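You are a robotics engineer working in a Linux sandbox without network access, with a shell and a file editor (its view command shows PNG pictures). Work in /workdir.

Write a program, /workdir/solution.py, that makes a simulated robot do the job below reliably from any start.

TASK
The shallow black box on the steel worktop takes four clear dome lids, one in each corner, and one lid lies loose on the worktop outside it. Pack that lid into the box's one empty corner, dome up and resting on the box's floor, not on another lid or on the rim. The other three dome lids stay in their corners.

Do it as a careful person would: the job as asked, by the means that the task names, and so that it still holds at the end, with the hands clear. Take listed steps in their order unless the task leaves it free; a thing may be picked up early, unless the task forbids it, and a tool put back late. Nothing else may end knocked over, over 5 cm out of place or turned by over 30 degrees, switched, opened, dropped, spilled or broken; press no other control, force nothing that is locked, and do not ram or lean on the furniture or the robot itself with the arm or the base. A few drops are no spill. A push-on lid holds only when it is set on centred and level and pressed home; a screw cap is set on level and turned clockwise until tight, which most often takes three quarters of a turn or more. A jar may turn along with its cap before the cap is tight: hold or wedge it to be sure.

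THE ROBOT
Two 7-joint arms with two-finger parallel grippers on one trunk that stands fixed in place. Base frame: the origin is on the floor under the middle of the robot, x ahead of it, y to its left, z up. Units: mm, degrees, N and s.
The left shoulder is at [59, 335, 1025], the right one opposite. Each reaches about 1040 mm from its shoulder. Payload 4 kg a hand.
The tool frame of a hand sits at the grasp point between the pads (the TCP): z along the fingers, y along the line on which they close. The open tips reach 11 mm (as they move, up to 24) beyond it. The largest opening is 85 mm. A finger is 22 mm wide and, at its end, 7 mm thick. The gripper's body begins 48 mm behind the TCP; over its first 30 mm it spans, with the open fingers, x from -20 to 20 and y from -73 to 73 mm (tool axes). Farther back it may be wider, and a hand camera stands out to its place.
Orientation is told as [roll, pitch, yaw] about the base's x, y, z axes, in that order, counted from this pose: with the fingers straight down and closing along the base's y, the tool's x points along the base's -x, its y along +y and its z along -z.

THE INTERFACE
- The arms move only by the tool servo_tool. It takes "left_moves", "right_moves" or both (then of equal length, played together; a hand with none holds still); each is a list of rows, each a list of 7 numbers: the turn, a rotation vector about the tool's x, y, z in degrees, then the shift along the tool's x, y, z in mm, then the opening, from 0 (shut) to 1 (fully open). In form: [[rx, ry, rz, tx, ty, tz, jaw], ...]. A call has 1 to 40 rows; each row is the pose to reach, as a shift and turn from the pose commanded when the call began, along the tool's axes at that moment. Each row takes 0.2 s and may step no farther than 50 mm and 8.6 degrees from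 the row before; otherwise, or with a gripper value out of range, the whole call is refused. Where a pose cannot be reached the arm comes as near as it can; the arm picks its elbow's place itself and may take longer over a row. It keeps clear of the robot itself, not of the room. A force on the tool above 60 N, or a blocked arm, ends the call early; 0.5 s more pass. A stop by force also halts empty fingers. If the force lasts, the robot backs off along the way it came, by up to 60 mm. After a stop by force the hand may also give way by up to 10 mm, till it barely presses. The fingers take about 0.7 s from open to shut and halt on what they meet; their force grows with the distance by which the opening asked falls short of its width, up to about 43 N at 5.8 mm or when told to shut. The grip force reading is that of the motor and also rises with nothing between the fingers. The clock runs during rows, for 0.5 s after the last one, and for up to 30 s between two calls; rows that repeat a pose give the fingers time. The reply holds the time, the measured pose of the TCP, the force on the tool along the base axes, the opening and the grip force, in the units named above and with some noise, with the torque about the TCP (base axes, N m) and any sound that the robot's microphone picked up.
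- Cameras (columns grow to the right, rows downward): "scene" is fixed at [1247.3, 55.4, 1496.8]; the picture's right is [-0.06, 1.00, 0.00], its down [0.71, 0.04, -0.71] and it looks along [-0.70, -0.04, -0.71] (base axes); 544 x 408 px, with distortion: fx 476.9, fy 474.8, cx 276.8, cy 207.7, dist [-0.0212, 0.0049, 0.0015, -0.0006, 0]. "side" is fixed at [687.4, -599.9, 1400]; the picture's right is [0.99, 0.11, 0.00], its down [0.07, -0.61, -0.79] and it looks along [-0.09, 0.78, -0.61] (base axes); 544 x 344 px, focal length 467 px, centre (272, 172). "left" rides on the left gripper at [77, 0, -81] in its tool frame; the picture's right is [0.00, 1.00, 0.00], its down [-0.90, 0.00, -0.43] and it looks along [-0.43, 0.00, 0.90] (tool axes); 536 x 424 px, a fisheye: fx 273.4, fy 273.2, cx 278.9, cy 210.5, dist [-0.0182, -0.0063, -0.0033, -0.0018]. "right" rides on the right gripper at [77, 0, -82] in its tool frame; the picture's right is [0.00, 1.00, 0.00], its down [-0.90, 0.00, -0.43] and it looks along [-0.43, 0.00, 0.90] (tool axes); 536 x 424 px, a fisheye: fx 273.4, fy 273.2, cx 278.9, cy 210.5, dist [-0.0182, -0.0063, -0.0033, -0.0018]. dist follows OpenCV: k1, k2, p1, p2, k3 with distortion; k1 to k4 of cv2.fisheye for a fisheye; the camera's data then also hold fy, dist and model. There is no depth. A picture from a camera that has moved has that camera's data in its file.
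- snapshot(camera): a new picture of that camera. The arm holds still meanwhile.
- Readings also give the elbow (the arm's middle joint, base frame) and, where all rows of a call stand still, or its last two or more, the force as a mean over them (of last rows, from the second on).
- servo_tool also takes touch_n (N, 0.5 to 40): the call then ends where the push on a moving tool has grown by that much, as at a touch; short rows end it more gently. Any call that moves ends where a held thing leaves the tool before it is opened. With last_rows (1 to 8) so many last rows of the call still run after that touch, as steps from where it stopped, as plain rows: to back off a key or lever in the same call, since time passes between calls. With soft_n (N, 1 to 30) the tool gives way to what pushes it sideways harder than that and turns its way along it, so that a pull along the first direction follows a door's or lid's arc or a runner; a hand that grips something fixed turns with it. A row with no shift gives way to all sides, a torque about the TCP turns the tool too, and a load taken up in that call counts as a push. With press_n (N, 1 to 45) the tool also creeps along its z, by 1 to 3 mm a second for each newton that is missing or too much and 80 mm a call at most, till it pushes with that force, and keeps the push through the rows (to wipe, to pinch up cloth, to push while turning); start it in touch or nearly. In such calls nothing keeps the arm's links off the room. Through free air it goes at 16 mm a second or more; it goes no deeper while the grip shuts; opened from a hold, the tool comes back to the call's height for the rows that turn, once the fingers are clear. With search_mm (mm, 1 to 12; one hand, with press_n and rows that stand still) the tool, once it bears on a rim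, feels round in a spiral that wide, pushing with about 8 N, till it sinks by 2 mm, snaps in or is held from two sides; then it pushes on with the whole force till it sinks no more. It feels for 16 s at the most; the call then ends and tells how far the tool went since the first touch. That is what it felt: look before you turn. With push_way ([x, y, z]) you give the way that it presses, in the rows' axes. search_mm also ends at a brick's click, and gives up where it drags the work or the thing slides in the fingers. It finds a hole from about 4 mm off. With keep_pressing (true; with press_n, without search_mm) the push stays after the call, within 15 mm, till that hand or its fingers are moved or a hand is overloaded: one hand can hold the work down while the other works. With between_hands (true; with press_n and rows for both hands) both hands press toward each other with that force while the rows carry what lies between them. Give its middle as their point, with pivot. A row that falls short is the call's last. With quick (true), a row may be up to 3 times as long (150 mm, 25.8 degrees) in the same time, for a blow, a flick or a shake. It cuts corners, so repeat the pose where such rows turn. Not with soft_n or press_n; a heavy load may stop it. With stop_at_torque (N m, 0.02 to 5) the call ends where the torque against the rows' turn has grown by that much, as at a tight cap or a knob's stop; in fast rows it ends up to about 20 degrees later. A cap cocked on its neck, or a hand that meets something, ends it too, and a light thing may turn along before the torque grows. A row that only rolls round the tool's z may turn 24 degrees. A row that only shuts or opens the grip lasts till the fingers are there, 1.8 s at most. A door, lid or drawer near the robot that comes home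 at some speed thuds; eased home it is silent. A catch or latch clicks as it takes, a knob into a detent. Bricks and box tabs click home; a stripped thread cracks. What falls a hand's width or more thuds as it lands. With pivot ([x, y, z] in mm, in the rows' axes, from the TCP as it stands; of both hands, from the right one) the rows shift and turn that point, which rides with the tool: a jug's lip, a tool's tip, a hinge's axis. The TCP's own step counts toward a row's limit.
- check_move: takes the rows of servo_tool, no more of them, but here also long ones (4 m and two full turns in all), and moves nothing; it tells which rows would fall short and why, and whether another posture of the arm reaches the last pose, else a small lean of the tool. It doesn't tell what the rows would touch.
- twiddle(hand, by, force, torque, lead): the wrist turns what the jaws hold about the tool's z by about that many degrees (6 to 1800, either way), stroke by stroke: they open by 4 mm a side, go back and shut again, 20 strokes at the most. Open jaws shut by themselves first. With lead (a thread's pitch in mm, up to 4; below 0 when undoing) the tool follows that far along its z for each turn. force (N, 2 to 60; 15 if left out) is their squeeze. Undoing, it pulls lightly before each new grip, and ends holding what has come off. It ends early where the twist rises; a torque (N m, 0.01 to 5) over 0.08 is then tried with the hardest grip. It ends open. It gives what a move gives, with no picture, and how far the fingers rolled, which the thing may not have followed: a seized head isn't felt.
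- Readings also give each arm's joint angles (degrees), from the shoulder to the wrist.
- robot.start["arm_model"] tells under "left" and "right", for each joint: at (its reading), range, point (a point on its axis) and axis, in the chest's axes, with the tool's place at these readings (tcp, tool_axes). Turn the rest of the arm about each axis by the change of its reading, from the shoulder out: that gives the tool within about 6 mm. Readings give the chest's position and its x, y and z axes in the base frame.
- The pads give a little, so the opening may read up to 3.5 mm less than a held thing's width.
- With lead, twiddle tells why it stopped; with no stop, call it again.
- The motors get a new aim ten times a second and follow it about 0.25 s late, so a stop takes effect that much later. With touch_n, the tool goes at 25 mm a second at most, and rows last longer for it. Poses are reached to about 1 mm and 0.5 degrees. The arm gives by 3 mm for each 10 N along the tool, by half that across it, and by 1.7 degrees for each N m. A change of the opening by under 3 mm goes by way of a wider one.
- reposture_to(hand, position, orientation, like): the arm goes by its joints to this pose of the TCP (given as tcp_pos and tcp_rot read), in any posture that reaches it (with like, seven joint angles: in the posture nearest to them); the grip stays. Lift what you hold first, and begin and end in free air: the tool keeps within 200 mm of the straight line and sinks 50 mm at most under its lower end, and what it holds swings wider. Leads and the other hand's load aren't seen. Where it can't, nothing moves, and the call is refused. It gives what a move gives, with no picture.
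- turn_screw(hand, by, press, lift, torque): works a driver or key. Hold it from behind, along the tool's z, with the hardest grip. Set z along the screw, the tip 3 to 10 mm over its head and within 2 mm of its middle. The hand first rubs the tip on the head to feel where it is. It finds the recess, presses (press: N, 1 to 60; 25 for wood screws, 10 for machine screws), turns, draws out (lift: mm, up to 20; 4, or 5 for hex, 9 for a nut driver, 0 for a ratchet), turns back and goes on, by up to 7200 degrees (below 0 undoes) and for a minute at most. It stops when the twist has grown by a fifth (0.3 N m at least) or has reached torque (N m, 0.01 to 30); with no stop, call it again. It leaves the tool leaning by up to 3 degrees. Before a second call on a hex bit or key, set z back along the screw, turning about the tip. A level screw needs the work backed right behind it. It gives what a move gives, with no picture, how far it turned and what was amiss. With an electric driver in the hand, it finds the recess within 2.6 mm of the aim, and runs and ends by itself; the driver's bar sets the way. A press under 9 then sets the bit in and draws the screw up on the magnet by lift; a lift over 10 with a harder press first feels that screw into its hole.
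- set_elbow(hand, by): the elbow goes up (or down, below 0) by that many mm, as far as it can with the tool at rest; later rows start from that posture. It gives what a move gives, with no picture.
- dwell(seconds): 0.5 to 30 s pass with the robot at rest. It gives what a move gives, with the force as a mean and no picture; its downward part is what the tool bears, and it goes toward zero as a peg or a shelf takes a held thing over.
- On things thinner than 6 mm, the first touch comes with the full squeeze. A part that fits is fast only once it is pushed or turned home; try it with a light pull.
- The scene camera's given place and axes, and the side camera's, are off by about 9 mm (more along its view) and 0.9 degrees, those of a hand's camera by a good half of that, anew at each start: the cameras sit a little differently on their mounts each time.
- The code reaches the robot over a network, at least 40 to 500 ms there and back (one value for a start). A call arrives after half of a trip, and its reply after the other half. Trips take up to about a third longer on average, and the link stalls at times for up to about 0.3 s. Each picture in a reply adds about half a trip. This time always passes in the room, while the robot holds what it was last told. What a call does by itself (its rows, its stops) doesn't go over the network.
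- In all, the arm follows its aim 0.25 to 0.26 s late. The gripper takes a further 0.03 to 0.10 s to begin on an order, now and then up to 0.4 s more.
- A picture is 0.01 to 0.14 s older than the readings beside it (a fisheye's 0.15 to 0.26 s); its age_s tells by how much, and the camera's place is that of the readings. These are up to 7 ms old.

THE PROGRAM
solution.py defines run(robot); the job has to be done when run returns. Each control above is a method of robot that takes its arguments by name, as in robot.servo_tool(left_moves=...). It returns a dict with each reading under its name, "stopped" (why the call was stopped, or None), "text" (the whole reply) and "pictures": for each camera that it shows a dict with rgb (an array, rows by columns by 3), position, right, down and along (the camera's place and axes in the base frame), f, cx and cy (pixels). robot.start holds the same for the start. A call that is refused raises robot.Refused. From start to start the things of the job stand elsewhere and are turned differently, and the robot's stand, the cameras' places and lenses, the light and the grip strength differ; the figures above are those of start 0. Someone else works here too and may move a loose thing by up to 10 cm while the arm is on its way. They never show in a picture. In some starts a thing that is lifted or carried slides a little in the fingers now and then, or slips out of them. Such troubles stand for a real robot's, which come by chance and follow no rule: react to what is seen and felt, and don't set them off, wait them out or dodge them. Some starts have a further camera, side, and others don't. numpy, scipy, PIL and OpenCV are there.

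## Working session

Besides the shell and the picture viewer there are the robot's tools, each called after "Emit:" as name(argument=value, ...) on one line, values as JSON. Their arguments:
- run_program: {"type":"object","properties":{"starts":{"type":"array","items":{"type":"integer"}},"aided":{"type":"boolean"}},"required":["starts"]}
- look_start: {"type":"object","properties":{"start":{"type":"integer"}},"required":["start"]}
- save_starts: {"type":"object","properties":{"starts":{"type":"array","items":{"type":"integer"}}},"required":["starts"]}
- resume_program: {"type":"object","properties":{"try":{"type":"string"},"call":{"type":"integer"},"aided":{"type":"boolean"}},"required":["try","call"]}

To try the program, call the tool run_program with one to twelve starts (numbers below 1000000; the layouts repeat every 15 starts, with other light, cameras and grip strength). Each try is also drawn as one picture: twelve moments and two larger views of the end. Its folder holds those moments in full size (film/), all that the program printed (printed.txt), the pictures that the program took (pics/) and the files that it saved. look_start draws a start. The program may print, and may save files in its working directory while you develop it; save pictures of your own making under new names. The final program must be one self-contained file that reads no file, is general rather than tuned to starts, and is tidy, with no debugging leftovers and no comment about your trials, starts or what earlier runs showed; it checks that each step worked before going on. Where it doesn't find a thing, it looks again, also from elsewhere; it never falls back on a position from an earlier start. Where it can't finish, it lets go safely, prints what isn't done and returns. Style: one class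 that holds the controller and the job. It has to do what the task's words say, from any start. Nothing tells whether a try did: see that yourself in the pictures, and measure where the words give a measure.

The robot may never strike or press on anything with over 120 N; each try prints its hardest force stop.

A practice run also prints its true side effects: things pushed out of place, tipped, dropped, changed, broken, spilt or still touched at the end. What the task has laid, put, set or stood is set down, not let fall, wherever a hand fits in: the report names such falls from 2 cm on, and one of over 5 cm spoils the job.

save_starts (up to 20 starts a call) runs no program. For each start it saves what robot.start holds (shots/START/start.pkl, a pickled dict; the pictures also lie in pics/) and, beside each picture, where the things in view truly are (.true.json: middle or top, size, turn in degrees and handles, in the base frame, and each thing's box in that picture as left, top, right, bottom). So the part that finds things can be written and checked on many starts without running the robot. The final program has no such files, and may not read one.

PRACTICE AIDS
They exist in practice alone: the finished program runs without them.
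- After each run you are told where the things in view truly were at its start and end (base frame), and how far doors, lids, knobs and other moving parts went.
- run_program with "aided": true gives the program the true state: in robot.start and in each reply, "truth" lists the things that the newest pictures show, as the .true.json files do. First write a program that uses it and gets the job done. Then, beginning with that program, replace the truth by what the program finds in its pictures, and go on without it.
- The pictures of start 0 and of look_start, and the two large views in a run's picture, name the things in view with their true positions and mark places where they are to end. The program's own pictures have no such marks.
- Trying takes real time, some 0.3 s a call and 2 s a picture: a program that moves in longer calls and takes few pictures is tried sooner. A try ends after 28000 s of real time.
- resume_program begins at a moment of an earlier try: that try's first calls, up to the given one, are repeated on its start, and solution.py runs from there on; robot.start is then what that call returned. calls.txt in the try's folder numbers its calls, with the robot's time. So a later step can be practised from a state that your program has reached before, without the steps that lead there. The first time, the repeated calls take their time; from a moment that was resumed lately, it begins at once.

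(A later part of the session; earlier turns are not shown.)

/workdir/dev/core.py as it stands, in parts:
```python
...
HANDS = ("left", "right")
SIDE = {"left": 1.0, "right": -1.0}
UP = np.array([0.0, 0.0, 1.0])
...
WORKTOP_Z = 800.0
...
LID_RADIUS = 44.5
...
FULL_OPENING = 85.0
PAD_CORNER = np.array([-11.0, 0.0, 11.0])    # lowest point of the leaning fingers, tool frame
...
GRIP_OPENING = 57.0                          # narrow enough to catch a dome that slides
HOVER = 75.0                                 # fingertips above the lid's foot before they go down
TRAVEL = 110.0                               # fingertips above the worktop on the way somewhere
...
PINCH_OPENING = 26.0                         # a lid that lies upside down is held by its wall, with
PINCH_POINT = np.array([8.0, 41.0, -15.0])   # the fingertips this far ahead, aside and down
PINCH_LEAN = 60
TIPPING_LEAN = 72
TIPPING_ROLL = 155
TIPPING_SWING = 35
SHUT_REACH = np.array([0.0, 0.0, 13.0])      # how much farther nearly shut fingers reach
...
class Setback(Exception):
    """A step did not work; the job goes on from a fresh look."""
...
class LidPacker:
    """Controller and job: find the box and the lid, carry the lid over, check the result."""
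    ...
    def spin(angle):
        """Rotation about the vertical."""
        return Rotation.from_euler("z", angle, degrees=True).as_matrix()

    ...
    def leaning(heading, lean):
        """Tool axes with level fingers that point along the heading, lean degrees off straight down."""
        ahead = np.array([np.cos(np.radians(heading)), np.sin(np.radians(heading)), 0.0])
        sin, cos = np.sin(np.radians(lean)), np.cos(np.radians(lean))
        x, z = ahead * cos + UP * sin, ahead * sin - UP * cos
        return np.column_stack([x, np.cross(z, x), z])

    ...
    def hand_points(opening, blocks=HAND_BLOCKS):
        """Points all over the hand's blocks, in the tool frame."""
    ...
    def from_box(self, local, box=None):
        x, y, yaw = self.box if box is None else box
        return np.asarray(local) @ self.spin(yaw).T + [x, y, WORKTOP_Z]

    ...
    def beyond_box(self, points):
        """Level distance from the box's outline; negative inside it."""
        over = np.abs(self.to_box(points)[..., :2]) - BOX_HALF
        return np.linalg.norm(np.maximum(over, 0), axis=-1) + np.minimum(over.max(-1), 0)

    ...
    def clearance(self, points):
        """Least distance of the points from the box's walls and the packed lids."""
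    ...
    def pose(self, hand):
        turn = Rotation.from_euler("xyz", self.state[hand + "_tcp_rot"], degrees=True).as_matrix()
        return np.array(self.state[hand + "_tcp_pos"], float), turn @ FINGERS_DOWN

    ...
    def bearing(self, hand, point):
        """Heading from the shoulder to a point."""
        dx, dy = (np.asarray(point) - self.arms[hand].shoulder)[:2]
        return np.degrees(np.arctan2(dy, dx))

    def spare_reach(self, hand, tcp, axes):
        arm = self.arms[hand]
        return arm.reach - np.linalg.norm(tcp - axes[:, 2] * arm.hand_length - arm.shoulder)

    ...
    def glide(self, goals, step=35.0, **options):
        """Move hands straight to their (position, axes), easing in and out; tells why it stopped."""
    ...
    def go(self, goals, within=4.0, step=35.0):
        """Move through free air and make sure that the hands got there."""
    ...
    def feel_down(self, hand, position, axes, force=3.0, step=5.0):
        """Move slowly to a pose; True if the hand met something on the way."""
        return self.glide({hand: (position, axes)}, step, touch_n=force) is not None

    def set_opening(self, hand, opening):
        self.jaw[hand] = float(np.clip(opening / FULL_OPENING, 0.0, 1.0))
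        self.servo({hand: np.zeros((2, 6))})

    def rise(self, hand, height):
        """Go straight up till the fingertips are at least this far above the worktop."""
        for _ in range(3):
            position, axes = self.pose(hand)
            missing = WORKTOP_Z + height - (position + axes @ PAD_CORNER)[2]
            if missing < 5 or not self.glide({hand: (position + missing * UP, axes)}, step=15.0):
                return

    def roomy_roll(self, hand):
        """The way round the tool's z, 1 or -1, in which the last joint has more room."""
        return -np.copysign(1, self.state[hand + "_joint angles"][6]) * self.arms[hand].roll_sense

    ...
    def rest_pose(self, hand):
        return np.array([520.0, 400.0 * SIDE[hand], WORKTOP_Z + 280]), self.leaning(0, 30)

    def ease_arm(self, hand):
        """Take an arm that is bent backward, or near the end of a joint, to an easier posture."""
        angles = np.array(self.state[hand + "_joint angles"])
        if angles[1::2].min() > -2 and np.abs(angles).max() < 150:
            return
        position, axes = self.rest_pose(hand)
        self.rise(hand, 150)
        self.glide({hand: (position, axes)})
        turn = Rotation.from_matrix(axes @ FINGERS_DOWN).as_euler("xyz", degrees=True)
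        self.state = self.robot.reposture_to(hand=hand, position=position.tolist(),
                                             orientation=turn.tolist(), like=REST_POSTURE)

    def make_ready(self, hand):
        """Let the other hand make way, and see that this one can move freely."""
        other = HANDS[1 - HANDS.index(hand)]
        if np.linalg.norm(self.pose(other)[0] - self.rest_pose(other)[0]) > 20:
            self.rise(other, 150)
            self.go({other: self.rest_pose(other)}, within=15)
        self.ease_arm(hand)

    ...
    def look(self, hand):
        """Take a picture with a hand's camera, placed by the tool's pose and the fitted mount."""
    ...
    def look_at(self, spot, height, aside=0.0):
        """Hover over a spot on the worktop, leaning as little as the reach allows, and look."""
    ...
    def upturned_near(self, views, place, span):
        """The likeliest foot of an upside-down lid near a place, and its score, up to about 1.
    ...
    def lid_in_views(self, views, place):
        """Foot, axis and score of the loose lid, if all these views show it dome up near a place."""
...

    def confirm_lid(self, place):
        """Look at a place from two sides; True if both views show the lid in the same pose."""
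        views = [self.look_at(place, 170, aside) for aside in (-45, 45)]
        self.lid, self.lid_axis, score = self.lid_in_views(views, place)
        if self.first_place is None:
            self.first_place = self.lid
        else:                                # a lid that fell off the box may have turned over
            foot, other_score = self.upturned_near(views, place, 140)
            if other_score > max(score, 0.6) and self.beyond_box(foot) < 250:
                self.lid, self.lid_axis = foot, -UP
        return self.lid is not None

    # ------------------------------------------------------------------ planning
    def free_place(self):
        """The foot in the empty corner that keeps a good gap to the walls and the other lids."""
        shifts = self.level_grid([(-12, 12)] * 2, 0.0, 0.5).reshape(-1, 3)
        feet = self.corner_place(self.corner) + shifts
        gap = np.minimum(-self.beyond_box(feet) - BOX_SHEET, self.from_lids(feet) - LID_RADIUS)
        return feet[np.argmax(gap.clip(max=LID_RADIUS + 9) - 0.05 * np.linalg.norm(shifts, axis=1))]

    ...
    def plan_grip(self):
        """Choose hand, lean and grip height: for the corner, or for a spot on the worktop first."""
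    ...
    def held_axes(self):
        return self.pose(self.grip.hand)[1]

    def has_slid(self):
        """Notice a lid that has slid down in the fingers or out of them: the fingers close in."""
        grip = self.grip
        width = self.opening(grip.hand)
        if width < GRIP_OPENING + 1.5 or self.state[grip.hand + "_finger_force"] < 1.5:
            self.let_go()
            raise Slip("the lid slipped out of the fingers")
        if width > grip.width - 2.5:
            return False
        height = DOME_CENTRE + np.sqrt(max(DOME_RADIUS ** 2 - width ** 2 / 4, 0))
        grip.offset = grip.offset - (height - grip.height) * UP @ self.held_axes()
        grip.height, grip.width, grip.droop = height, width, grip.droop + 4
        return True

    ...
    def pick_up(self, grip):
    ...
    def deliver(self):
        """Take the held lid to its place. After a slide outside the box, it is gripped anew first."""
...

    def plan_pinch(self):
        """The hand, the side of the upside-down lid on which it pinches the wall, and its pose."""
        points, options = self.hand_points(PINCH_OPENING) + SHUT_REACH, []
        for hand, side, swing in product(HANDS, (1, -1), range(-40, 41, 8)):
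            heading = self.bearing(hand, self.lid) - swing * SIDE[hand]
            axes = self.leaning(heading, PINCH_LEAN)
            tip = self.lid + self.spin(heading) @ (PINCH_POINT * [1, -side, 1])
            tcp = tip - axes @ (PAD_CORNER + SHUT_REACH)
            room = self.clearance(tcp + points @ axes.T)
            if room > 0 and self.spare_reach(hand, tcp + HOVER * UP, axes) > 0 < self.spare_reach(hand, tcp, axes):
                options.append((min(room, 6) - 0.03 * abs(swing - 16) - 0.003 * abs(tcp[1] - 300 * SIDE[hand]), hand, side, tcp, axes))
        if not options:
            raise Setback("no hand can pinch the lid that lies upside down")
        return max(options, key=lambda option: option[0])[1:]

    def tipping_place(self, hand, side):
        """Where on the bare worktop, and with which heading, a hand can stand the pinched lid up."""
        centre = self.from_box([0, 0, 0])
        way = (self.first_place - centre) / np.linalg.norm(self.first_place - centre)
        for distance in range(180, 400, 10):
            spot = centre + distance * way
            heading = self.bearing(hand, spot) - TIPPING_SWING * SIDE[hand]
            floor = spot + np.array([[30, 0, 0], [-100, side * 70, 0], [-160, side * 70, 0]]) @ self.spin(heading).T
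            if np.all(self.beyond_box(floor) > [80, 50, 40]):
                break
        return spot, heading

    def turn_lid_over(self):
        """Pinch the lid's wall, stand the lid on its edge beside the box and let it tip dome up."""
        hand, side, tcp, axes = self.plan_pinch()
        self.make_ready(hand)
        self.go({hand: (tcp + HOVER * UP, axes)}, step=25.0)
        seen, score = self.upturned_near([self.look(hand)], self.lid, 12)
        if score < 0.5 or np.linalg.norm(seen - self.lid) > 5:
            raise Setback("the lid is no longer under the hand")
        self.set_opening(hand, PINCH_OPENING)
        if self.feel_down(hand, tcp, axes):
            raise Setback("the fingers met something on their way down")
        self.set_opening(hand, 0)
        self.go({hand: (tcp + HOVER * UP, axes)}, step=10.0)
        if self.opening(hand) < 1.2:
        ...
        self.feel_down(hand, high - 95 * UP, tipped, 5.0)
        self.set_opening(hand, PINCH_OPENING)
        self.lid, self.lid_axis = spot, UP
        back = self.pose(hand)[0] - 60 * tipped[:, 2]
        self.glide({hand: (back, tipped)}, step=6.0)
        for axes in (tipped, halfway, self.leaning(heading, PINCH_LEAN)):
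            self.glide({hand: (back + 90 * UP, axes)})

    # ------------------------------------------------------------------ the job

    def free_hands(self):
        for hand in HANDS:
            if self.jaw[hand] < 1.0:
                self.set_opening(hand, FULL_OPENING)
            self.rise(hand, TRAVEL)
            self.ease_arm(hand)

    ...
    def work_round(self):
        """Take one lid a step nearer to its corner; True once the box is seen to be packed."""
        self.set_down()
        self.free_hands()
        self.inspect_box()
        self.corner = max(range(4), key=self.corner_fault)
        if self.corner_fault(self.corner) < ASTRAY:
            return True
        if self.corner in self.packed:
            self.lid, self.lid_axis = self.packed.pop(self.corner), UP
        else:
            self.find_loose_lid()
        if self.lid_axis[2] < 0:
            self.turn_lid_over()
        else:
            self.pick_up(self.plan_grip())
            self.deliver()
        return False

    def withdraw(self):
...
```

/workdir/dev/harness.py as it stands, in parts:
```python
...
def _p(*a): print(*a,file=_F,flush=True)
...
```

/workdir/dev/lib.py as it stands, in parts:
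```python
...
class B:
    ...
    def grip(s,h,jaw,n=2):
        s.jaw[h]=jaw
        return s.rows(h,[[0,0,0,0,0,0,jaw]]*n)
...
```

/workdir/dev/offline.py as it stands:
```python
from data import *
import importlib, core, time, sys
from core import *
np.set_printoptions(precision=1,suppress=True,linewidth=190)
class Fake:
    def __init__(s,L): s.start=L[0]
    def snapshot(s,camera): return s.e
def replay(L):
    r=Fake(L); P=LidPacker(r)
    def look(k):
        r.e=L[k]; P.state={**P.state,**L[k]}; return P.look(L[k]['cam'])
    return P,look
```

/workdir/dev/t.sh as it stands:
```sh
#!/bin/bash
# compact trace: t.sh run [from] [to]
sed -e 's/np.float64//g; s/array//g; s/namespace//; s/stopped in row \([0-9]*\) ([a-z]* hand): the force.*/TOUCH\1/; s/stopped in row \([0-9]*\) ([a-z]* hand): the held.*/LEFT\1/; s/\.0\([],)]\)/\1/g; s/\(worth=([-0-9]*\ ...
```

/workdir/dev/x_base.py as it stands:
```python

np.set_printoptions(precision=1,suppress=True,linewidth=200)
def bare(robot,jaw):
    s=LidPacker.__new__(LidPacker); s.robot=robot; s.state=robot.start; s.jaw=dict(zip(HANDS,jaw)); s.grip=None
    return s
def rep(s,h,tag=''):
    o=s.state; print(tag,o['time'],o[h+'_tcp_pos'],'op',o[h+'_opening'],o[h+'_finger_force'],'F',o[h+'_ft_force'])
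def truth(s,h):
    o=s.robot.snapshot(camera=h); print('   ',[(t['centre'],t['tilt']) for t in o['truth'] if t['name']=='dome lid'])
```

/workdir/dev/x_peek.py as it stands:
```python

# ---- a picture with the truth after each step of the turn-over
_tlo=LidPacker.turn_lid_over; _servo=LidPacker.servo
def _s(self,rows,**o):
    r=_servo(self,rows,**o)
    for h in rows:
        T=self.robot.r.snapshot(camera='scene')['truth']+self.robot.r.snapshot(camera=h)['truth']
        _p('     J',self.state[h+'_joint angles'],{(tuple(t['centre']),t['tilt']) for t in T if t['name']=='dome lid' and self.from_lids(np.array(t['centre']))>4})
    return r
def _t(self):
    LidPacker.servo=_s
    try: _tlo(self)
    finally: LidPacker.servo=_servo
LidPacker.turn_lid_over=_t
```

```bash
cd /workdir && grep -n "TOUCH\|stopped in row" runs/033_start199/trace.txt | cut -c1-130 | head -20; python3 - <<'E'
import re
T=open('/workdir/runs/033_start199/trace.txt').read().split('\n')
C=[l.split() for l in open('/workdir/runs/033_start199/calls.txt')]
for l in T:
    if 'stopped in row' in l:
        t=re.search(r' t([\d.]+)',l)[1]; print(t,[c[0] for c in C if c[1]==t and c[3]=='servo_tool'])
E
dev/t.sh 033_start199 175 9999 | grep -v "^ #.* t[0-9]" | grep -v "snap\| J " | cut -c1-170 | awk '/confirm_lid \(None/{n++} n<3' | tail -22
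```

```text
71:  #48 t154.8 right 26 [758.0, -105.7, 840.5] [53.1, -59.7, -6.7] op 4.2 34.3 F [-0.1, 0.6, 0.9] stopped in row 24 (right hand):
120:  #74 t240.9 right 26 [758.7, -105.9, 840.7] [53.2, -60.1, -6.7] op 1.6 30.6 F [0.0, -0.2, 2.5] stopped in row 25 (right hand)
167:  #99 t324.8 right 26 [757.0, -106.2, 846.3] [52.7, -59.9, -6.6] op 6.0 36.0 F [0.2, 0.2, -0.3] stopped in row 22 (right hand)
215:  #125 t419.1 right 26 [758.7, -105.9, 843.6] [53.3, -59.7, -6.9] op 6.5 36.2 F [0.0, 0.5, -0.3] stopped in row 23 (right hand
262:  #150 t502.8 right 26 [758.4, -105.5, 847.7] [52.9, -59.4, -6.6] op 6.9 36.7 F [-0.4, 0.2, 0.3] stopped in row 22 (right hand
309:  #175 t588.1 right 26 [758.3, -106.0, 846.9] [52.8, -59.8, -6.5] op 6.3 37.1 F [0.2, 1.1, -1.2] stopped in row 22 (right hand
359:  #202 t685.7 right 26 [758.6, -105.5, 843.2] [53.0, -60.2, -6.7] op 2.4 31.8 F [0.0, -0.5, 1.2] stopped in row 24 (right hand
408:  #228 t771.0 right 26 [758.3, -106.6, 841.7] [52.7, -59.8, -6.6] op 1.5 31.2 F [0.2, 0.2, 0.6] stopped in row 24 (right hand)
455:  #253 t855.4 right 26 [757.7, -105.1, 842.0] [53.1, -59.5, -6.9] op 6.2 36.6 F [0.3, -0.6, 0.8] stopped in row 24 (right hand
504:  #279 t940.0 right 26 [756.8, -105.9, 838.7] [52.3, -59.6, -6.0] op 3.1 32.8 F [-0.5, 1.0, -0.2] stopped in row 25 (right han
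551:  #304 t1023.5 right 26 [758.3, -106.9, 842.6] [52.0, -59.6, -5.8] op 6.1 36.2 F [0.1, -0.3, 1.4] stopped in row 23 (right han
600:  #330 t1106.2 right 26 [758.4, -106.0, 841.4] [52.5, -59.9, -6.3] op 1.7 31.6 F [1.6, 0.3, 1.9] stopped in row 24 (right hand
648:  #356 t1199.7 right 26 [758.9, -105.6, 847.6] [52.5, -59.6, -6.0] op 5.7 36.1 F [0.1, -0.1, 0.8] stopped in row 22 (right han
697:  #382 t1285.7 right 26 [757.9, -105.6, 837.9] [53.3, -60.4, -6.7] op 1.7 30.7 F [-1.1, -0.4, -0.2] stopped in row 26 (right h
744:  #407 t1369.2 right 26 [757.7, -107.6, 843.5] [52.4, -59.2, -6.1] op 4.8 34.8 F [0.3, -0.4, 0.6] stopped in row 23 (right han
792:  #433 t1461.7 right 26 [758.8, -105.8, 846.3] [52.5, -59.5, -6.0] op 6.1 35.9 F [-1.0, -0.7, 0.3] stopped in row 22 (right ha
841:  #459 t1547.5 right 26 [758.7, -105.9, 841.9] [52.6, -60.0, -6.1] op 2.2 31.3 F [0.0, 0.2, 0.5] stopped in row 25 (right hand
154.8 ['64']
240.9 ['120']
324.8 ['173']
419.1 ['227']
502.8 ['280']
588.1 ['333']
685.7 ['390']
771.0 ['446']
855.4 ['499']
940.0 ['555']
1023.5 ['608']
1106.2 ['664']
1199.7 ['718']
1285.7 ['774']
1369.2 ['827']
1461.7 ['881']
1547.5 ['937']
confirm_lid (([769.4, -90.5, 844. ]), ([ -0., -0., -100.]))
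plan_pinch ('right', 1, ([ 786.8, -128.4, 850.5]), ([ 71.1, 49.4, -50. ]))
upturned_near (([768.4, -90.5, 844. ]), (0.6095416801336712))
tipping_place (([ 782.4, -133.3, 800. ]), (50.39082710646625))
turn_lid_over 
work_round False
view_box_from_above (True, ([791.3, 76.5, 6.6]), {0: ([55.8, 50.2, 3. ]), 1: ([-55.3, 50.7, 3. ]), 3: ([ 55.7, -50.5, 3. ])})
upturned_near (([ 785.4, -108.3, 844. ]), (0.9614558466763101))
confirm_lid (([ 785.4, -108.3, 844. ]), ([ -0., -0., -100.]))
plan_pinch ('right', 1, ([ 801.7, -146.6, 850.5]), ([ 72.5, 47.3, -50. ]))
upturned_near (([ 784.4, -109.3, 844. ]), (0.6147861145964554))
tipping_place (([ 782.4, -133.3, 800. ]), (50.38888009350058))
turn_lid_over 
work_round False
view_box_from_above (True, ([791.6, 76.4, 6.6]), {0: ([55.7, 50.3, 3. ]), 1: ([-55.5, 50.8, 3. ]), 3: ([ 55.7, -50.5, 3. ])})
upturned_near (([ 877.4, -115.3, 844. ]), (0.5808163657224777))
confirm_lid (None, ([ 0., 0., 100.]))
upturned_near (([838.6, 38.4, 847. ]), (0.3824762315526219))
confirm_lid (None, ([ 0., 0., 100.]))
work_round SETBACK the loose lid was not found
view_box_from_above (True, ([791.8, 76.6, 6.5]), {0: ([55.7, 50.2, 3. ]), 1: ([-55.4, 50.8, 3. ]), 3: ([ 55.7, -50.5, 3. ])})
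upturned_near (([738.8, 116.6, 847. ]), (0.31006115961607983))
```

```bash
cd /workdir && cat > dev/x_3.py <<'E'
def run(robot):
    h='right'; s=bare(robot,(1,0))
    def tr(tag):
        T=robot.snapshot(camera='scene')['truth']
        print(tag,s.pose(h)[0],s.state[h+'_ft_force'],[(t['centre'],t['tilt']) for t in T if t['name']=='dome lid' and t['centre'][1]<-30])
    heading=50.4; tr('start')
    s.set_opening(h,PINCH_OPENING); tr('open')
    tcp,axes=s.pose(h); ahead=s.spin(heading)[:,0]
    for back,lean in ((30,58),(55,50),(80,42),(120,42)):
        a=s.leaning(heading,lean)@s.spin(180)
        p=tcp-back*ahead; p[2]=WORKTOP_Z+4-(a@(PAD_CORNER*[-1,1,1]+SHUT_REACH))[2]
        print(s.glide({h:(p,a)},6.0)); tr(f'{back}')
    s.glide({h:(p+80*UP,a)}); tr('up')
E
cat dev/core.py dev/x_base.py dev/x_3.py > solution.py
```

```text
(no output)
```

Emit:
resume_program(try="033_start199", call=64, aided=true)

```text
start 199: the program ran to its end; ended at 168 s after 13 calls; force stops 0; side effects: none; picture: runs/034_start199/film.png
truly, at the start (base frame, mm): dome lid middle [777.0, -207.0, 822.0], turned 65.0 degrees; lid caddy middle [792.0, 77.0, 818.0], turned 6.0 degrees; dome lid middle [732.0, 120.0, 825.0], turned 6.0 degrees
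truly, at the end (base frame, mm): dome lid middle [807.0, -129.0, 822.0], turned 9.0 degrees; lid caddy middle [792.0, 77.0, 818.0], turned 6.0 degrees; dome lid middle [852.0, 33.0, 825.0], turned 6.0 degrees; dome lid middle [732.0, 120.0, 825.0], turned 6.0 degrees; dome lid middle [841.0, 133.0, 825.0], turned 6.0 degrees; kettle switch middle [1057.0, -167.0, 838.0], turned to 0.0 degrees (shut 0.0, open 14.0); top bar cabinet drawer middle [963.0, -400.0, 677.0], slid to 0.0 (shut 0.0, open 475.0)
truly, parts that move: kettle switch turns from 0 (shut) to 14 (open) degrees: 0 at the start, 0 to 0 on the way, 0 at the end; top bar cabinet drawer slides from 0 (shut) to 475 (open) mm: 0 at the start, 0 to 0 on the way, 0 at the end; kettle lid turns from 0 (shut) to 82 (open) degrees: -0 at the start, -0 to -0 on the way, -0 at the end; second bar cabinet drawer slides from 0 (shut) to 475 (open) mm: 0 at the start, 0 to 0 on the way, 0 at the end; right bar fridge door turns from 0 (shut) to 105 (open) degrees: 0 at the start, 0 to 0 on the way, 0 at the end
start [ 757.7 -105.9  840.4] [-0.3, -0.6, -0.3] [([808.0, -113.0, 847.0], 46)]
open [ 757.6 -105.9  840.3] [-0.4, 0.4, -0.8] [([808.0, -124.0, 843.0], 39)]
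None
30 [ 738.7 -129.3  826. ] [-0.6, -0.4, -0.4] [([802.0, -129.0, 838.0], 27)]
None
55 [ 722.4 -148.4  828.1] [0.8, 0.2, -0.1] [([798.0, -133.0, 833.0], 17)]
None
80 [ 707.5 -167.1  829.9] [0.6, 0.5, 0.6] [([807.0, -129.0, 822.0], 0)]
None
120 [ 680.5 -198.8  828.6] [-0.4, -0.5, 0.7] [([807.0, -129.0, 822.0], 0)]
up [ 680.6 -198.3  909.5] [-0.6, 0.7, -0.7] [([807.0, -129.0, 822.0], 0)]
```

```bash
cd /workdir/dev && python3 - <<'E'
s=open('core.py').read()
a=s.index("    def plan_pinch(self):"); b=s.index("    # ------------------------------------------------------------------ the job")
new='''    def plan_pinch(self):
        """The hand, the side of the upside-down lid on which it pinches the wall, and its pose."""
        points, options = self.hand_points(PINCH_OPENING) + SHUT_REACH, []
        for hand, side, swing in product(HANDS, (1, -1), range(-40, 41, 8)):
            heading = self.bearing(hand, self.lid) - swing * SIDE[hand]
            axes = self.leaning(heading, PINCH_LEAN)
            tip = self.lid + self.spin(heading) @ (PINCH_POINT * [1, -side, 1])
            tcp = tip - axes @ (PAD_CORNER + SHUT_REACH)
            room = self.clearance(tcp + points @ axes.T)
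            if room > 0 and self.spare_reach(hand, tcp, axes) > 0:
                worth = min(room, 6) - 0.03 * abs(swing - 16) + 0.003 * SIDE[hand] * (tcp[1] - 200)
                options.append((worth, hand, side, tcp, axes))
        if not options:
            raise Setback("no hand can pinch the lid that lies upside down")
        return max(options, key=lambda option: option[0])[1:]

    def pinch_lid(self, hand, tcp, axes):
        """Take the upside-down lid by its wall and lift it."""
        self.make_ready(hand)
        self.go({hand: (tcp + HOVER * UP, axes)}, step=25.0)
        seen, score = self.upturned_near([self.look(hand)], self.lid, 12)
        if score < 0.4 or np.linalg.norm(seen - self.lid) > 5:
            raise Setback("the lid is no longer under the hand")
        self.set_opening(hand, PINCH_OPENING)
        if self.feel_down(hand, tcp, axes):
            raise Setback("the fingers met something on their way down")
        self.set_opening(hand, 0)
        self.grip = SimpleNamespace(hand=hand, offset=np.zeros(3), width=0.0, droop=LID_RADIUS)
        self.go({hand: (tcp + HOVER * UP, axes)}, step=10.0)

    def tipping_place(self, hand, side):
        """A place and a heading for the hand, with bare worktop under the lid and the way back."""
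        centre = self.from_box([0, 0, 0])
        way = (self.first_place - centre) / np.linalg.norm(self.first_place - centre)
        needed = np.array([[30, 0, 0], [-110, 70 * side, 0], [-200, 40 * side, 0]])
        for distance in range(180, 400, 10):
            spot = centre + distance * way + [20, 0, 0]
            heading = self.bearing(hand, spot) - TIPPING_SWING * SIDE[hand]
            if self.beyond_box(spot + needed @ self.spin(heading).T).min() > 70:
                break
        return spot + 38 * side * self.spin(heading)[:, 1], heading

    def turn_lid_over(self):
        """Stand the pinched lid on its edge beside the box, and ease it off the fingers dome up."""
        hand, side, tcp, axes = self.plan_pinch()
        self.pinch_lid(hand, tcp, axes)
        place, heading = self.tipping_place(hand, side)
        high = place + (TRAVEL + 15) * UP
        self.go({hand: (high, self.leaning(heading, PINCH_LEAN))}, within=8, step=25.0)
        for roll in (100 * self.roomy_roll(hand), -TIPPING_ROLL * side):
            self.go({hand: (high, self.leaning(heading, TIPPING_LEAN) @ self.spin(roll))}, within=8)
        if not self.feel_down(hand, place + 32 * UP, self.held_axes(), force=5.0):
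            raise Setback("the lid's edge does not reach the worktop")
        self.lid, self.lid_axis, self.grip = place, UP, None
        self.set_opening(hand, PINCH_OPENING)
        for back, lean in ((30, 58), (100, 42)):
            axes = self.leaning(heading, lean) @ self.spin(180)
            self.feel_down(hand, place + self.spin(heading) @ [-back, 0, 29], axes, force=5.0)
        self.rise(hand, HOVER)

'''
s=s[:a]+new+s[b:]
s=s.replace("if width < GRIP_OPENING + 1.5 or self.state","if width < self.jaw[grip.hand] * FULL_OPENING + 1 or self.state")
s=s.replace('''        """Take an arm that is bent backward, or near the end of a joint, to an easier posture."""
        angles = np.array(self.state[hand + "_joint angles"])
        if angles[1::2].min() > -2 and np.abs(angles).max() < 150:
            return
        position, axes = self.rest_pose(hand)
        self.rise(hand, 150)
        self.glide({hand: (position, axes)})
''','''        """Reset an arm that is bent backward, near the end of a joint, or has its camera below."""
        angles, now = np.array(self.state[hand + "_joint angles"]), self.pose(hand)[1]
        if angles[1::2].min() > -2 and np.abs(angles).max() < 150 and now[2, 0] > -0.2:
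            return
        position, axes = self.rest_pose(hand)
        self.rise(hand, 150)
        self.glide({hand: (position, now)})
''')
s=s.replace('''    def confirm_lid(self, place):
        """Look at a place from two sides; True if both views show the lid in the same pose."""
        views = [self.look_at(place, 170, aside) for aside in (-45, 45)]
        self.lid, self.lid_axis, score = self.lid_in_views(views, place)
        if self.first_place is None:
            self.first_place = self.lid
        else:                                # a lid that fell off the box may have turned over
            foot, other_score = self.upturned_near(views, place, 140)
            if other_score > max(score, 0.6) and self.beyond_box(foot) < 250:
                self.lid, self.lid_axis = foot, -UP
        return self.lid is not None
''','''    def confirm_lid(self, place, follow_up=True):
        """Look at a place from two sides; True if both views show the lid in the same pose."""
        views = [self.look_at(place, 170, aside) for aside in (-45, 45)]
        self.lid, self.lid_axis, dome = self.lid_in_views(views, place)
        if self.first_place is None:
            self.first_place = self.lid
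            return self.lid is not None
        foot, ring = self.upturned_near(views, place, 140)   # a lid that fell may have turned over
        if ring > max(dome, 0.6) and self.beyond_box(foot) < 320:
            self.lid, self.lid_axis = foot, -UP
        elif self.lid is None and ring > 0.45 and follow_up:
            return self.confirm_lid(foot, follow_up=False)
        return self.lid is not None
''')
s=s.replace('''        if self.lid_axis[2] < 0:
            self.turn_lid_over()
        else:
            self.pick_up(self.plan_grip())
            self.deliver()
        return False
''','''        if self.lid_axis[2] < 0:
            self.turn_lid_over()
            raise Setback("the lid lay upside down and had to be turned over")
        self.pick_up(self.plan_grip())
        self.deliver()
        return False
''')
open('core.py','w').write(s)
E
cat > x_flipbox.py <<'E'

# ---- staged flip: the first time, the held lid is turned over and let go in the empty corner
_deliver=LidPacker.deliver
def _d(self):
    if self.grip.spot is not None: return _deliver(self)
    LidPacker.deliver=_deliver
    g=self.grip; h=g.hand; foot=self.free_place(); p,a=self.pose(h); self.grip=None
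    p[2]=WORKTOP_Z+150
    self.glide({h:(p,a)},15.0)
    p=foot+147*UP; hd=self.bearing(h,p)-25*SIDE[h]
    b=self.leaning(hd,80); p=p-12*b[:,2]
    self.glide({h:(p,b)}); sense=self.roomy_roll(h)
    for r in (90,175): self.glide({h:(p,b@self.spin(r*sense))})
    c=b@self.spin(175*sense)
    self.glide({h:(p-90*UP,c)},touch_n=2)
    self.set_opening(h,85); self.glide({h:(self.pose(h)[0]+90*UP,c)})
    self.lid=foot; _p('STAGED')
LidPacker.deliver=_d
E
cd .. && cat dev/core.py dev/harness.py dev/x_flipbox.py dev/x_peek.py > solution.py && python3 -c "import solution"
```

```text
(no output)
```

Emit:
run_program(starts=[199,198,202,203], aided=true)

```text
start 199: the program ran to its end; ended at 146 s after 53 calls; force stops 0; side effects: none; picture: runs/035_start199/film.png
truly, at the start (base frame, mm): dome lid middle [777.0, -207.0, 822.0], turned 65.0 degrees; lid caddy middle [792.0, 77.0, 818.0], turned 6.0 degrees; dome lid middle [732.0, 120.0, 825.0], turned 6.0 degrees
truly, at the end (base frame, mm): dome lid middle [721.0, 20.0, 826.0], turned -16.0 degrees; lid caddy middle [792.0, 77.0, 818.0], turned 6.0 degrees; dome lid middle [732.0, 120.0, 825.0], turned 6.0 degrees
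truly, parts that move: kettle switch turns from 0 (shut) to 14 (open) degrees: 0 at the start, 0 to 0 on the way, 0 at the end; kettle lid turns from 0 (shut) to 82 (open) degrees: -0 at the start, -0 to -0 on the way, -0 at the end
Setback: the lid slipped out of the fingers
Done: a lid stands in each corner of the box.

start 198: the program ran to its end; ended at 598 s after 250 calls; force stops 0; side effects: none; picture: runs/035_start198/film.png
truly, at the start (base frame, mm): dome lid middle [766.0, -25.0, 822.0], turned -31.0 degrees; lid caddy middle [808.0, 373.0, 818.0], turned 120.0 degrees; dome lid middle [737.0, 395.0, 825.0], turned 120.0 degrees; dome lid middle [793.0, 300.0, 825.0], turned 120.0 degrees; dome lid middle [824.0, 446.0, 825.0], turned 120.0 degrees; coffee cup middle [811.0, -537.0, 834.0], turned -178.0 degrees
truly, at the end (base frame, mm): dome lid middle [795.0, -123.0, 822.0], turned 27.0 degrees; lid caddy middle [808.0, 373.0, 818.0], turned 120.0 degrees; dome lid middle [736.0, 396.0, 825.0], turned 120.0 degrees; dome lid middle [793.0, 300.0, 825.0], turned 120.0 degrees; dome lid middle [821.0, 455.0, 825.0], turned 122.0 degrees; coffee cup middle [811.0, -537.0, 834.0], turned -178.0 degrees
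truly, parts that move: kettle switch turns from 0 (shut) to 14 (open) degrees: 0 at the start, 0 to 0 on the way, 0 at the end; kettle lid turns from 0 (shut) to 82 (open) degrees: -0 at the start, -0 to -0 on the way, -0 at the end; second bar cabinet drawer slides from 0 (shut) to 475 (open) mm: 0 at the start, 0 to 0 on the way, 0 at the end
Setback: the lid lay upside down and had to be turned over
Setback: the loose lid was not found
Setback: the loose lid was not found
Setback: the loose lid was not found
Setback: the loose lid was not found
Setback: the loose lid was not found
Setback: the loose lid was not found
Not done: the box does not hold a lid in each corner.

start 202: the program ran to its end; ended at 248 s after 116 calls; force stops 0; side effects: none; picture: runs/035_start202/film.png
truly, at the start (base frame, mm): dome lid middle [797.0, -180.0, 822.0], turned -99.0 degrees; lid caddy middle [866.0, 116.0, 818.0], turned 95.0 degrees; dome lid middle [811.0, 166.0, 825.0], turned 95.0 degrees; dome lid middle [821.0, 57.0, 825.0], turned 95.0 degrees
truly, at the end (base frame, mm): dome lid middle [920.0, 63.0, 825.0], turned 114.0 degrees; lid caddy middle [867.0, 114.0, 818.0], turned 95.0 degrees
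truly, parts that move: kettle switch turns from 0 (shut) to 14 (open) degrees: 0 at the start, 0 to 0 on the way, 0 at the end; kettle lid turns from 0 (shut) to 82 (open) degrees: -0 at the start, -0 to -0 on the way, -0 at the end; right bar fridge door turns from 0 (shut) to 105 (open) degrees: 0 at the start, 0 to 0 on the way, 0 at the end; top bar cabinet drawer slides from 0 (shut) to 475 (open) mm: 0 at the start, 0 to 0 on the way, 0 at the end; second bar cabinet drawer slides from 0 (shut) to 475 (open) mm: 0 at the start, 0 to 0 on the way, 0 at the end
Setback: the lid lay upside down and had to be turned over
Done: a lid stands in each corner of the box.

start 203: the program ran to its end; ended at 346 s after 193 calls; force stops 0; side effects: none; picture: runs/035_start203/film.png
truly, at the start (base frame, mm): dome lid middle [801.0, -279.0, 822.0], turned 141.0 degrees; lid caddy middle [823.0, -28.0, 818.0], turned 7.0 degrees; dome lid middle [762.0, 15.0, 825.0], turned 7.0 degrees
truly, at the end (base frame, mm): dome lid middle [779.0, -83.0, 825.0], turned 54.0 degrees; lid caddy middle [825.0, -29.0, 818.0], turned 7.0 degrees; coffee cup middle [811.0, -587.0, 834.0], turned -178.0 degrees
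truly, parts that move: kettle switch turns from 0 (shut) to 14 (open) degrees: 0 at the start, 0 to 0 on the way, 0 at the end; kettle lid turns from 0 (shut) to 82 (open) degrees: -0 at the start, -0 to -0 on the way, -0 at the end; top bar cabinet drawer slides from 0 (shut) to 475 (open) mm: 0 at the start, 0 to 0 on the way, 0 at the end; second bar cabinet drawer slides from 0 (shut) to 475 (open) mm: 0 at the start, 0 to 0 on the way, 0 at the end
Setback: the lid lay upside down and had to be turned over
Setback: the loose lid was not found
Setback: the lid lay upside down and had to be turned over
Done: a lid stands in each corner of the box.
```

```bash
cd /workdir && dev/t.sh 035_start199 18 60 | cut -c1-150; echo =====;  dev/t.sh 035_start198 28 64 | cut -c1-150
```

```text
 #18 snap right pic8 [([777, -207, 822], 0, 800)]
 #19 t47.9 right 12 [781.1, -206.8, 825.9] [-0.1, 30.1, -170.1] op 85.0 0.1 F [-1.2, -0.2, -0.6] 
 #20 t49.2 right 2 [781.1, -206.8, 826] [-0.1, 30.1, -170.1] op 78.4 38.0 F [0.5, -0.2, 1] 
pick_up (hand='right', lean=30, height=11, spot=None, worth=(-0.1), heading=10, offset=([-17. , -0. , 20.2]), width=78.4, droop=(0))
 #21 t52.3 right 12 [780, -206.1, 950.4] [-0.1, 30.1, -170.1] op 78.4 37.8 F [-0.4, 1.1, 0.5] 
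 #22 t56.2 right 15 [735.2, 12.2, 950.7] [1.4, 80, -126.1] op 78.4 37.9 F [-0.7, 0.2, 0.8] 
 #23 t61.1 right 21 [735.2, 12.3, 952.4] [80.1, 0, -37.8] op 78.4 38.0 F [-0.3, 0.1, -0.3] 
 #24 t65.8 right 20 [735, 12.1, 952.1] [26.8, -78.8, 25.1] op 78.4 37.8 F [-0.5, 0.3, 0.6] 
 #25 t70.4 right 5 [734.7, 12.1, 862] [26.8, -78.8, 25.1] op 78.4 37.6 F [0.1, -0.4, 0.2] 
 #26 t71.7 right 2 [734.6, 12.2, 861.9] [26.8, -78.8, 25.1] op 85.5 0.1 F [0.2, 0.1, 0.3] 
 #27 t73.4 right 5 [735.3, 11.8, 951.8] [26.8, -78.8, 25.2] op 85.5 0.1 F [0.5, 0.6, 0.6] 
STAGED
work_round False
 #28 t77.9 right 19 [519.3, -399.6, 1082.2] [26.7, -78.8, 25.2] op 85.5 0.0 F [0, 0.6, -0.1] 
 #29 t87.7 REPOSTURE right [520.2, -400.5, 1080.1] [-0.1, 30.1, 179.9] [67.3, 16.4, 100.3, 107.8, -39.1, 53.3, 47.5] None
 #30 t91.4 left 15 [720.2, 101.7, 1020.2] [0.2, 32.1, 161] op 85.2 0.0 F [-0.2, -1, -0.5] 
 #31 snap left pic9 [([729, 3, 827], 167, 793)]
view_box_from_above (True, ([791.6, 76.2, 6.6]), {0: ([55.7, 50.2, 3. ]), 1: ([-55.5, 50.8, 3. ]), 3: ([ 55.8, -50.5, 3. ])})
 #32 t94.9 left 6 [668.8, 5.6, 971.1] [-0.2, 32.1, 155] op 85.2 0.0 F [0.2, 0.3, 0] 
 #33 snap left pic10 [([729, 3, 827], 167, 793)]
 #34 t97.5 left 5 [707.8, 87.6, 969.9] [-0.2, 32.1, 155] op 85.2 0.1 F [-0.5, -0.3, 0.4] 
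 #35 snap left pic11 [([729, 3, 827], 167, 793)]
upturned_near (([728.4, 4.6, 847. ]), (0.561392173164548))
confirm_lid (([727.8, 7.1, 836.4]), ([32., 40., 86.]))
plan_grip (hand='right', lean=30, height=11, spot=None, worth=(-0.1))
 #36 t109.5 left 16 [520.3, 399.7, 1078.3] [0.5, 29.7, -179.8] op 85.2 0.1 F [0.5, -0.8, 0] 
 #37 t115.7 right 27 [729.9, 10.6, 925.3] [-0.2, 30, -130.1] op 85.5 0.0 F [-0.4, 1, -0.5] 
 #38 snap right pic12 [([729, 3, 827], 167, 793)]
 #39 t117.8 right 3 [733.2, 11.2, 926.4] [-0.2, 30, -130.1] op 85.5 0.2 F [-0.7, 0.6, -0.2] 
 #40 snap right pic13 [([729, 3, 827], 167, 793)]
hover_over_lid [730.8 8.6 836.4]
 #41 t120.2 right 5 [734.1, 11.2, 901.6] [0.3, 29.8, -129.9] op 85.5 0.1 F [0.3, -0.1, 0.6] 
 #42 snap right pic14 [([729, 3, 827], 167, 793)]
 #43 t124.0 right 12 [733.6, 11.5, 862.2] [0.1, 30.2, -130] op 85.5 0.1 F [0.2, 0.2, -0.7] 
 #44 t125.5 right 2 [733.5, 11.7, 862.3] [0, 30.2, -130] op 57.4 0.1 F [1.2, -0.1, -0.4] 
 #45 t126.8 right 2 [733.5, 11.7, 862.4] [0, 30.2, -130] op 63.1 0.0 F [-0.5, 0.3, 0.6] 
 #46 t128.3 right 4 [733.3, 11.3, 890.8] [0, 30.2, -130] op 63.1 0.0 F [-1.1, -0.4, -1] 
pick_up SETBACK the lid slipped out of the fingers
work_round SETBACK the lid slipped out of the fingers
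 #47 t129.8 right 2 [733.3, 11.3, 890.5] [0, 30.2, -130] op 85.1 0.1 F [-0.1, 0.5, 0.3] 
 #48 t131.3 right 4 [733.1, 11.5, 925.8] [0.1, 30.2, -130] op 85.1 0.1 F [-0.8, -0.2, 0.7] 
 #49 t133.0 right 5 [732.9, 11.4, 964.3] [0.1, 30.2, -130] op 85.1 0.0 F [-0.6, 0.5, -0.2] 
 #50 t137.5 right 19 [521.4, -400.9, 1080.2] [0.3, 30, -179.6] op 85.1 0.1 F [-0.3, -0.4, 1] 
 #51 t141.2 left 15 [719.1, 103.4, 1019.6] [-0.5, 32.2, 160.2] op 85.2 0.0 F [-0.3, -0.4, -0.5] 
 #52 snap left pic15 [([721, 20, 826], 174, 798)]
view_box_from_above (True, ([791.4, 76.5, 6.4]), {0: ([55.6, 50.1, 3. ]), 1: ([-55.4, 50.6, 3. ]), 2: ([-71. , -61.5, 3. ]), 3: ([ 55.7, -50.4, 3. ])}
work_round True
 #53 t146.3 left 15 [519.4, 399.7, 1080.7] [0.1, 30, 179.8] op 85.2 0.1 F [-0.2, -0.4, 0.2] 
 #53 t146.3 right 15 [520.2, -399.3, 1080.9] [-0.1, 30, 179.8] op 85.1 0.1 F [-0.1, 0.1, -0.1] 
=====
 #28 t82.3 left 5 [865.2, 352.9, 1010.6] [-26.6, -78.8, 3.3] op 85.3 0.0 F [-1.2, 0.6, 0.6] 
STAGED
work_round False
 #29 t86.2 left 15 [520.6, 404.6, 1080.3] [-26.4, -78.8, 3.1] op 85.3 0.1 F [-0.2, 0.4, -0.5] 
 #30 t98.0 REPOSTURE left [519.6, 399.9, 1079.8] [0, 29.7, 179.9] [66.9, 16.7, 100.1, 107.6, -39.1, 53.9, 47.6] None
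 #31 t100.9 left 10 [733.3, 370.6, 1018.6] [0.1, 32.1, -177.1] op 85.3 0.1 F [0, 0.3, -0.3] 
 #32 snap left pic9 [([841, 382, 825], 180, 803), ([736, 396, 825], 0, 803), ([821, 455, 825], 0, 803)]
view_box_from_above (True, ([808.4, 372.3, 120.3]), {0: ([57.3, 50.9, 3. ]), 1: ([-55.9, 50.2, 3. ]), 3: ([ 65. , -53.1, 3. ])})
 #33 t104.6 left 6 [819.8, 301.3, 974] [-0.1, 31.9, -178.7] op 85.3 0.1 F [1.2, -0.6, -0.3] 
 #34 snap left pic10 []
 #35 t107.4 left 5 [815.6, 395.8, 968.8] [0.2, 32.1, -179] op 85.3 0.0 F [-0.7, 0.5, 0.3] 
 #36 snap left pic11 []
upturned_near (([840.8, 381.7, 847. ]), (0.7711223558163031))
confirm_lid (([840.8, 381.7, 847. ]), ([ -0., -0., -100.]))
plan_pinch ('left', 1, ([841.8, 340.1, 853.5]), ([ 84.9, 17.2, -50. ]))
 #37 t113.8 left 8 [842.9, 338.9, 928] [0.1, 60.4, -168.6] op 85.3 0.0 F [-1.2, -0.1, 0.5] 
 J [37.1, 60.6, 60.1, 91.8, -134.5, 24.4, 89.9] {((841, 382, 825), 180)}
 #38 snap left pic12 []
upturned_near (([839.8, 380.7, 847. ]), (0.5271472270002175))
 #39 t117.6 left 2 [842.9, 339.2, 928] [0.1, 60.4, -168.7] op 25.6 0.1 F [0, 0.6, -0.5] 
 J [37.1, 60.6, 60.1, 91.8, -134.5, 24.5, 89.9] {((841, 382, 825), 180)}
 #40 t123.7 left 21 [841.9, 340.7, 854.8] [-0.4, 59.9, -168.8] op 25.6 0.0 F [-0.2, -0.2, 0.1] 
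 J [38.1, 71.4, 63.1, 92.3, -145, 29.7, 90.9] {((841, 382, 825), 180)}
 #41 t126.4 left 2 [842, 340.7, 855.8] [-0.8, 60, -169.1] op 5.7 29.3 F [1.2, 0.3, 1.4] 
 J [38.2, 71.4, 63.3, 92.3, -145, 29.6, 91] {((840, 382, 825), 179)}
 #42 t130.5 left 11 [840, 339.6, 927.2] [0.4, 59.8, -168] op 5.7 29.1 F [0, 0.6, -0.3] 
 J [37.1, 60.2, 60, 91.9, -132.8, 24.1, 88.5] {((839, 380, 895), 178)}
tipping_place (([821.1, 3. , 800. ]), (-60.7605322513564))
 #43 t136.2 left 19 [821.9, 3.2, 925.5] [0.1, 60, 119.4] op 5.7 29.0 F [0.3, 0.4, -0.4] 
 J [28.6, 67.4, 52, 61, -113.5, 71.4, 100.5] {((860, 17, 893), 177)}
 #44 t142.8 left 23 [820.8, 3.6, 925] [71.6, -9.4, -147.8] op 5.7 28.8 F [0.2, -0.8, -0.4] 
 J [20.7, 65.8, 32.2, 66.1, -117, 68.4, 18.9] {((799, -20, 885), 88), ((798, -20, 885), 88)}
 #45 t147.3 left 13 [821.9, 2.3, 925.1] [52.9, -59.5, -117.8] op 5.7 28.7 F [-0.2, 0.5, 0] 
 J [17.6, 64.7, 24.8, 65.7, -112.8, 64.6, -33.9] {((792, -40, 924), 53)}
 #46 t153.1 left 26 [821, 2.4, 855.4] [52.6, -59.4, -117.5] op 5.7 29.1 F [0.1, 0.3, 0] TOUCH20
 J [16.8, 71.2, 23, 64.6, -116.5, 64.7, -27.8] {((792, -40, 855), 53), ((792, -40, 854), 53)}
 #47 t155.7 left 2 [822, 2.6, 855.5] [52.7, -59.3, -117.7] op 26.1 0.2 F [-0.1, 0.4, -0.2] 
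 J [16.7, 71.4, 23, 64.3, -116.4, 64.7, -27.9] {((795, -123, 822), 179), ((795, -123, 822), 180)}
 #48 t159.1 left 12 [811.7, 17.4, 841.6] [22.9, -61.5, -85.7] op 26.1 0.0 F [0.1, 0.4, 0.6] TOUCH8
 J [17.6, 68.1, 23.7, 66.8, -108.6, 59.7, -45.9] {((795, -123, 822), 180)}
 #49 t165.7 left 23 [773.1, 91.2, 828.8] [-0.2, -42.6, -60.7] op 26.1 0.0 F [0, 0.3, 0.4] 
 J [21.1, 62.3, 34.9, 68.3, -85.3, 60.4, -76.6] {((795, -123, 822), 180)}
 #50 t168.7 left 6 [771.9, 89.5, 875.8] [-0.1, -42.6, -60.7] op 26.1 0.1 F [0.4, 0, -0.2] 
 J [21.7, 58.3, 36, 67.4, -81.6, 62.4, -81.3] {((795, -123, 822), 180)}
turn_lid_over 
work_round SETBACK the lid lay upside down and had to be turned over
 #51 t171.7 left 2 [771.9, 89.6, 875.4] [-0.2, -42.6, -60.7] op 85.1 0.2 F [-0.3, -0.5, -1] 
 #52 t173.5 left 5 [772.9, 89.9, 912.4] [-0.2, -42.6, -60.7] op 85.1 0.1 F [0.4, -0.2, 0.2] 
 #53 t175.4 left 5 [772.9, 90.2, 949.9] [-0.1, -42.6, -60.7] op 85.1 0.0 F [0.3, 0, -0.4] 
 #54 t179.6 left 17 [518.1, 399.1, 1081.7] [-0.1, -42.6, -60.8] op 85.1 0.1 F [-0.3, 0.7, -0.2] 
 #55 t186.1 REPOSTURE left [520.4, 399.7, 1079.9] [0, 29.8, -179.9] [66.9, 16.8, 100.1, 107.6, -39.1, 53.8, 47.3] None
 #56 t188.9 left 10 [731.2, 367.7, 1019.6] [0.2, 32.2, -177.2] op 85.1 0.0 F [-0.5, -0.4, -0.4] 
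 #57 snap left pic13 [([795, -123, 822], 180, 800)]
view_box_from_above (True, ([808.5, 372.8, 120.4]), {0: ([57.3, 50.9, 3. ]), 1: ([-56. , 50.2, 3. ]), 3: ([ 65., -53., 3.])})
 #58 t194.5 left 16 [749.8, -14.4, 970.1] [-0.1, 31.8, 156.5] op 85.1 0.0 F [0.1, 0.3, 0.1] 
 #59 snap left pic14 [([795, -123, 822], 180, 800)]
 #60 t197.3 left 5 [784.6, 71.3, 969.9] [0, 31.9, 156.5] op 85.1 0.2 F [-0.3, 0.8, -0.7] 
 #61 snap left pic15 [([795, -123, 822], 180, 800)]
upturned_near (([ 795.1, -122. , 844. ]), (0.7337468780553096))
 #62 t205.5 left 18 [522.5, 399.4, 1081.4] [0.1, 30.4, 179.9] op 85.1 0.1 F [-0.2, 0.1, 0.2] 
 #63 t209.2 right 14 [750.7, -181.4, 969] [-0.1, 32.1, -164] op 85.1 0.1 F [0.4, 0.2, 0.2] 
 #64 snap right pic16 [([795, -123, 822], 180, 800)]
```

```bash
cd /workdir; cat runs/033_start198/trace.txt runs/035_start198/trace.txt runs/035_start203/trace.txt | grep upturned_near | sed 's/np.float64//;s/array//' | awk -F'[][]' '{print $2, substr($3,4,7)}' | awk '$2+0<-400' | sort -k4 | tail -8; echo; dev/t.sh 035_start203 30 75 | grep -v "snap\|REPOST" | cut -c1-140 | grep -A22 "plan_pinch" | tail -16; cat dev/mkset.py; ls dev/set | wc -l
```

```text
1010.7, -490.4,  844.  (0.3022
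 828.3, -530.7,  844.  (0.3085
 829.8, -531.8,  844.  (0.3124
 830.1, -531.9,  844.  (0.3325
 829.7, -531.7,  844.  (0.3475
1015.2, -494.1,  844.  (0.3890
 847.1, -540. ,  844.  (0.2849
 829.9, -538. ,  844.  (0.2944

 J [51.1, 62.8, 53.4, 106.2, -147.3, 52.5, 119] {((756, -104, 827), 170)}
 #40 t102.9 right 2 [733.9, -68.5, 857.3] [0.9, 60.3, -153.1] op 6.6 38.3 F [-0.7, -0.6, 4.9] 
 J [51.4, 62.6, 53.8, 106.3, -147.5, 52.1, 119.2] {((759, -102, 826), 173)}
 #41 t105.9 right 11 [731.9, -69.3, 925.7] [-0.7, 59.6, -154.2] op 4.4 35.1 F [-0.4, 0.4, -0.1] 
 J [51.5, 52.5, 54.4, 105.6, -135.9, 46.2, 114.2] {((756, -95, 882), 164)}
tipping_place (([ 852.6, -253.5, 800. ]), (43.003557560729725))
 #42 t109.2 right 13 [852.1, -252.3, 922.9] [-0.4, 60.1, -137.6] op 3.8 34.7 F [-0.2, -0.5, -0.5] 
 J [13.1, 64.2, 51.5, 71, -113.9, 73.2, 106.8] {((883, -269, 879), 163), ((883, -269, 880), 163)}
 #43 t114.5 right 23 [852.4, -253.1, 926.5] [-71.9, -9.3, 130.1] op 3.8 34.9 F [0.7, 0.3, -0.2] 
 J [3.2, 62.4, 30.9, 74.8, -117.3, 70.4, 25] {((843, -211, 891), 74)}
 #44 t117.9 right 13 [851.6, -253.2, 924.9] [-52.7, -59.6, 99.6] op 3.8 35.2 F [0.4, -0.4, -0.2] 
 J [-0.8, 60.9, 22.3, 75.1, -113.1, 65.6, -27.3] {((847, -198, 930), 45)}
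 #45 t122.8 right 26 [853.6, -255, 855] [-51.9, -59.2, 99] op 3.8 34.8 F [1.3, 0.5, 1] TOUCH21
 J [-1.7, 68, 21, 73.1, -116.5, 66, -21.9] {((849, -199, 859), 45)}
 #46 t124.1 right 2 [853.5, -254.9, 855.2] [-51.9, -59.3, 99.1] op 26.2 0.0 F [-0.4, -0.3, 2.5] 
 J [-1.7, 68.1, 21, 72.9, -116.4, 66.1, -22.1] {((903, -192, 824), 167), ((909, -197, 824), 168)}
from offline import *
import glob,os
from multiprocessing import Pool
def one(f):
    name=f.split('/')[-2]; out=f'/workdir/dev/set/{name}.pkl'
    if os.path.exists(out): return
    L=pickle.load(open(f,'rb'))
    if 'truth' not in L[0]: return
    P,look=replay(L); V=[]; box=None; seen=set()
    for k in range(1,len(L)):
        e=L[k]; h=e['cam']; P.jaw[h]=1.0 if e[h+'_opening']>84.5 else .8
        key=(h,)+tuple(np.round(np.array(e[h+'_tcp_pos'])/8))
        if key in seen or k>60: continue
        seen.add(key)
        v=look(k)
        for t in L[0]['truth']*(box is None)+e['truth']:
            if t['name']=='lid caddy': box=np.array([*t['centre'][:2],t['yaw']])
        v.grey=v.grey.astype(np.float16); v.shade=None; v.grain=None
        V.append(dict(run=name,k=k,view=v,box=box,lids=[t for t in e['truth'] if t['name']=='dome lid'],op=e[h+'_opening'],tcp=np.array(e[h+'_tcp_pos'])))
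    pickle.dump(V,open(out,'wb'))
if __name__=='__main__':
    os.makedirs('set',exist_ok=True)
    with Pool(2) as p: p.map(one,[f for f in sorted(glob.glob('/workdir/runs/*/log.pkl')) if f.split('/')[-2][:3]>='005' and f.split('/')[-2][:3] not in('018','010','011','012','013','014')],1)
121
```

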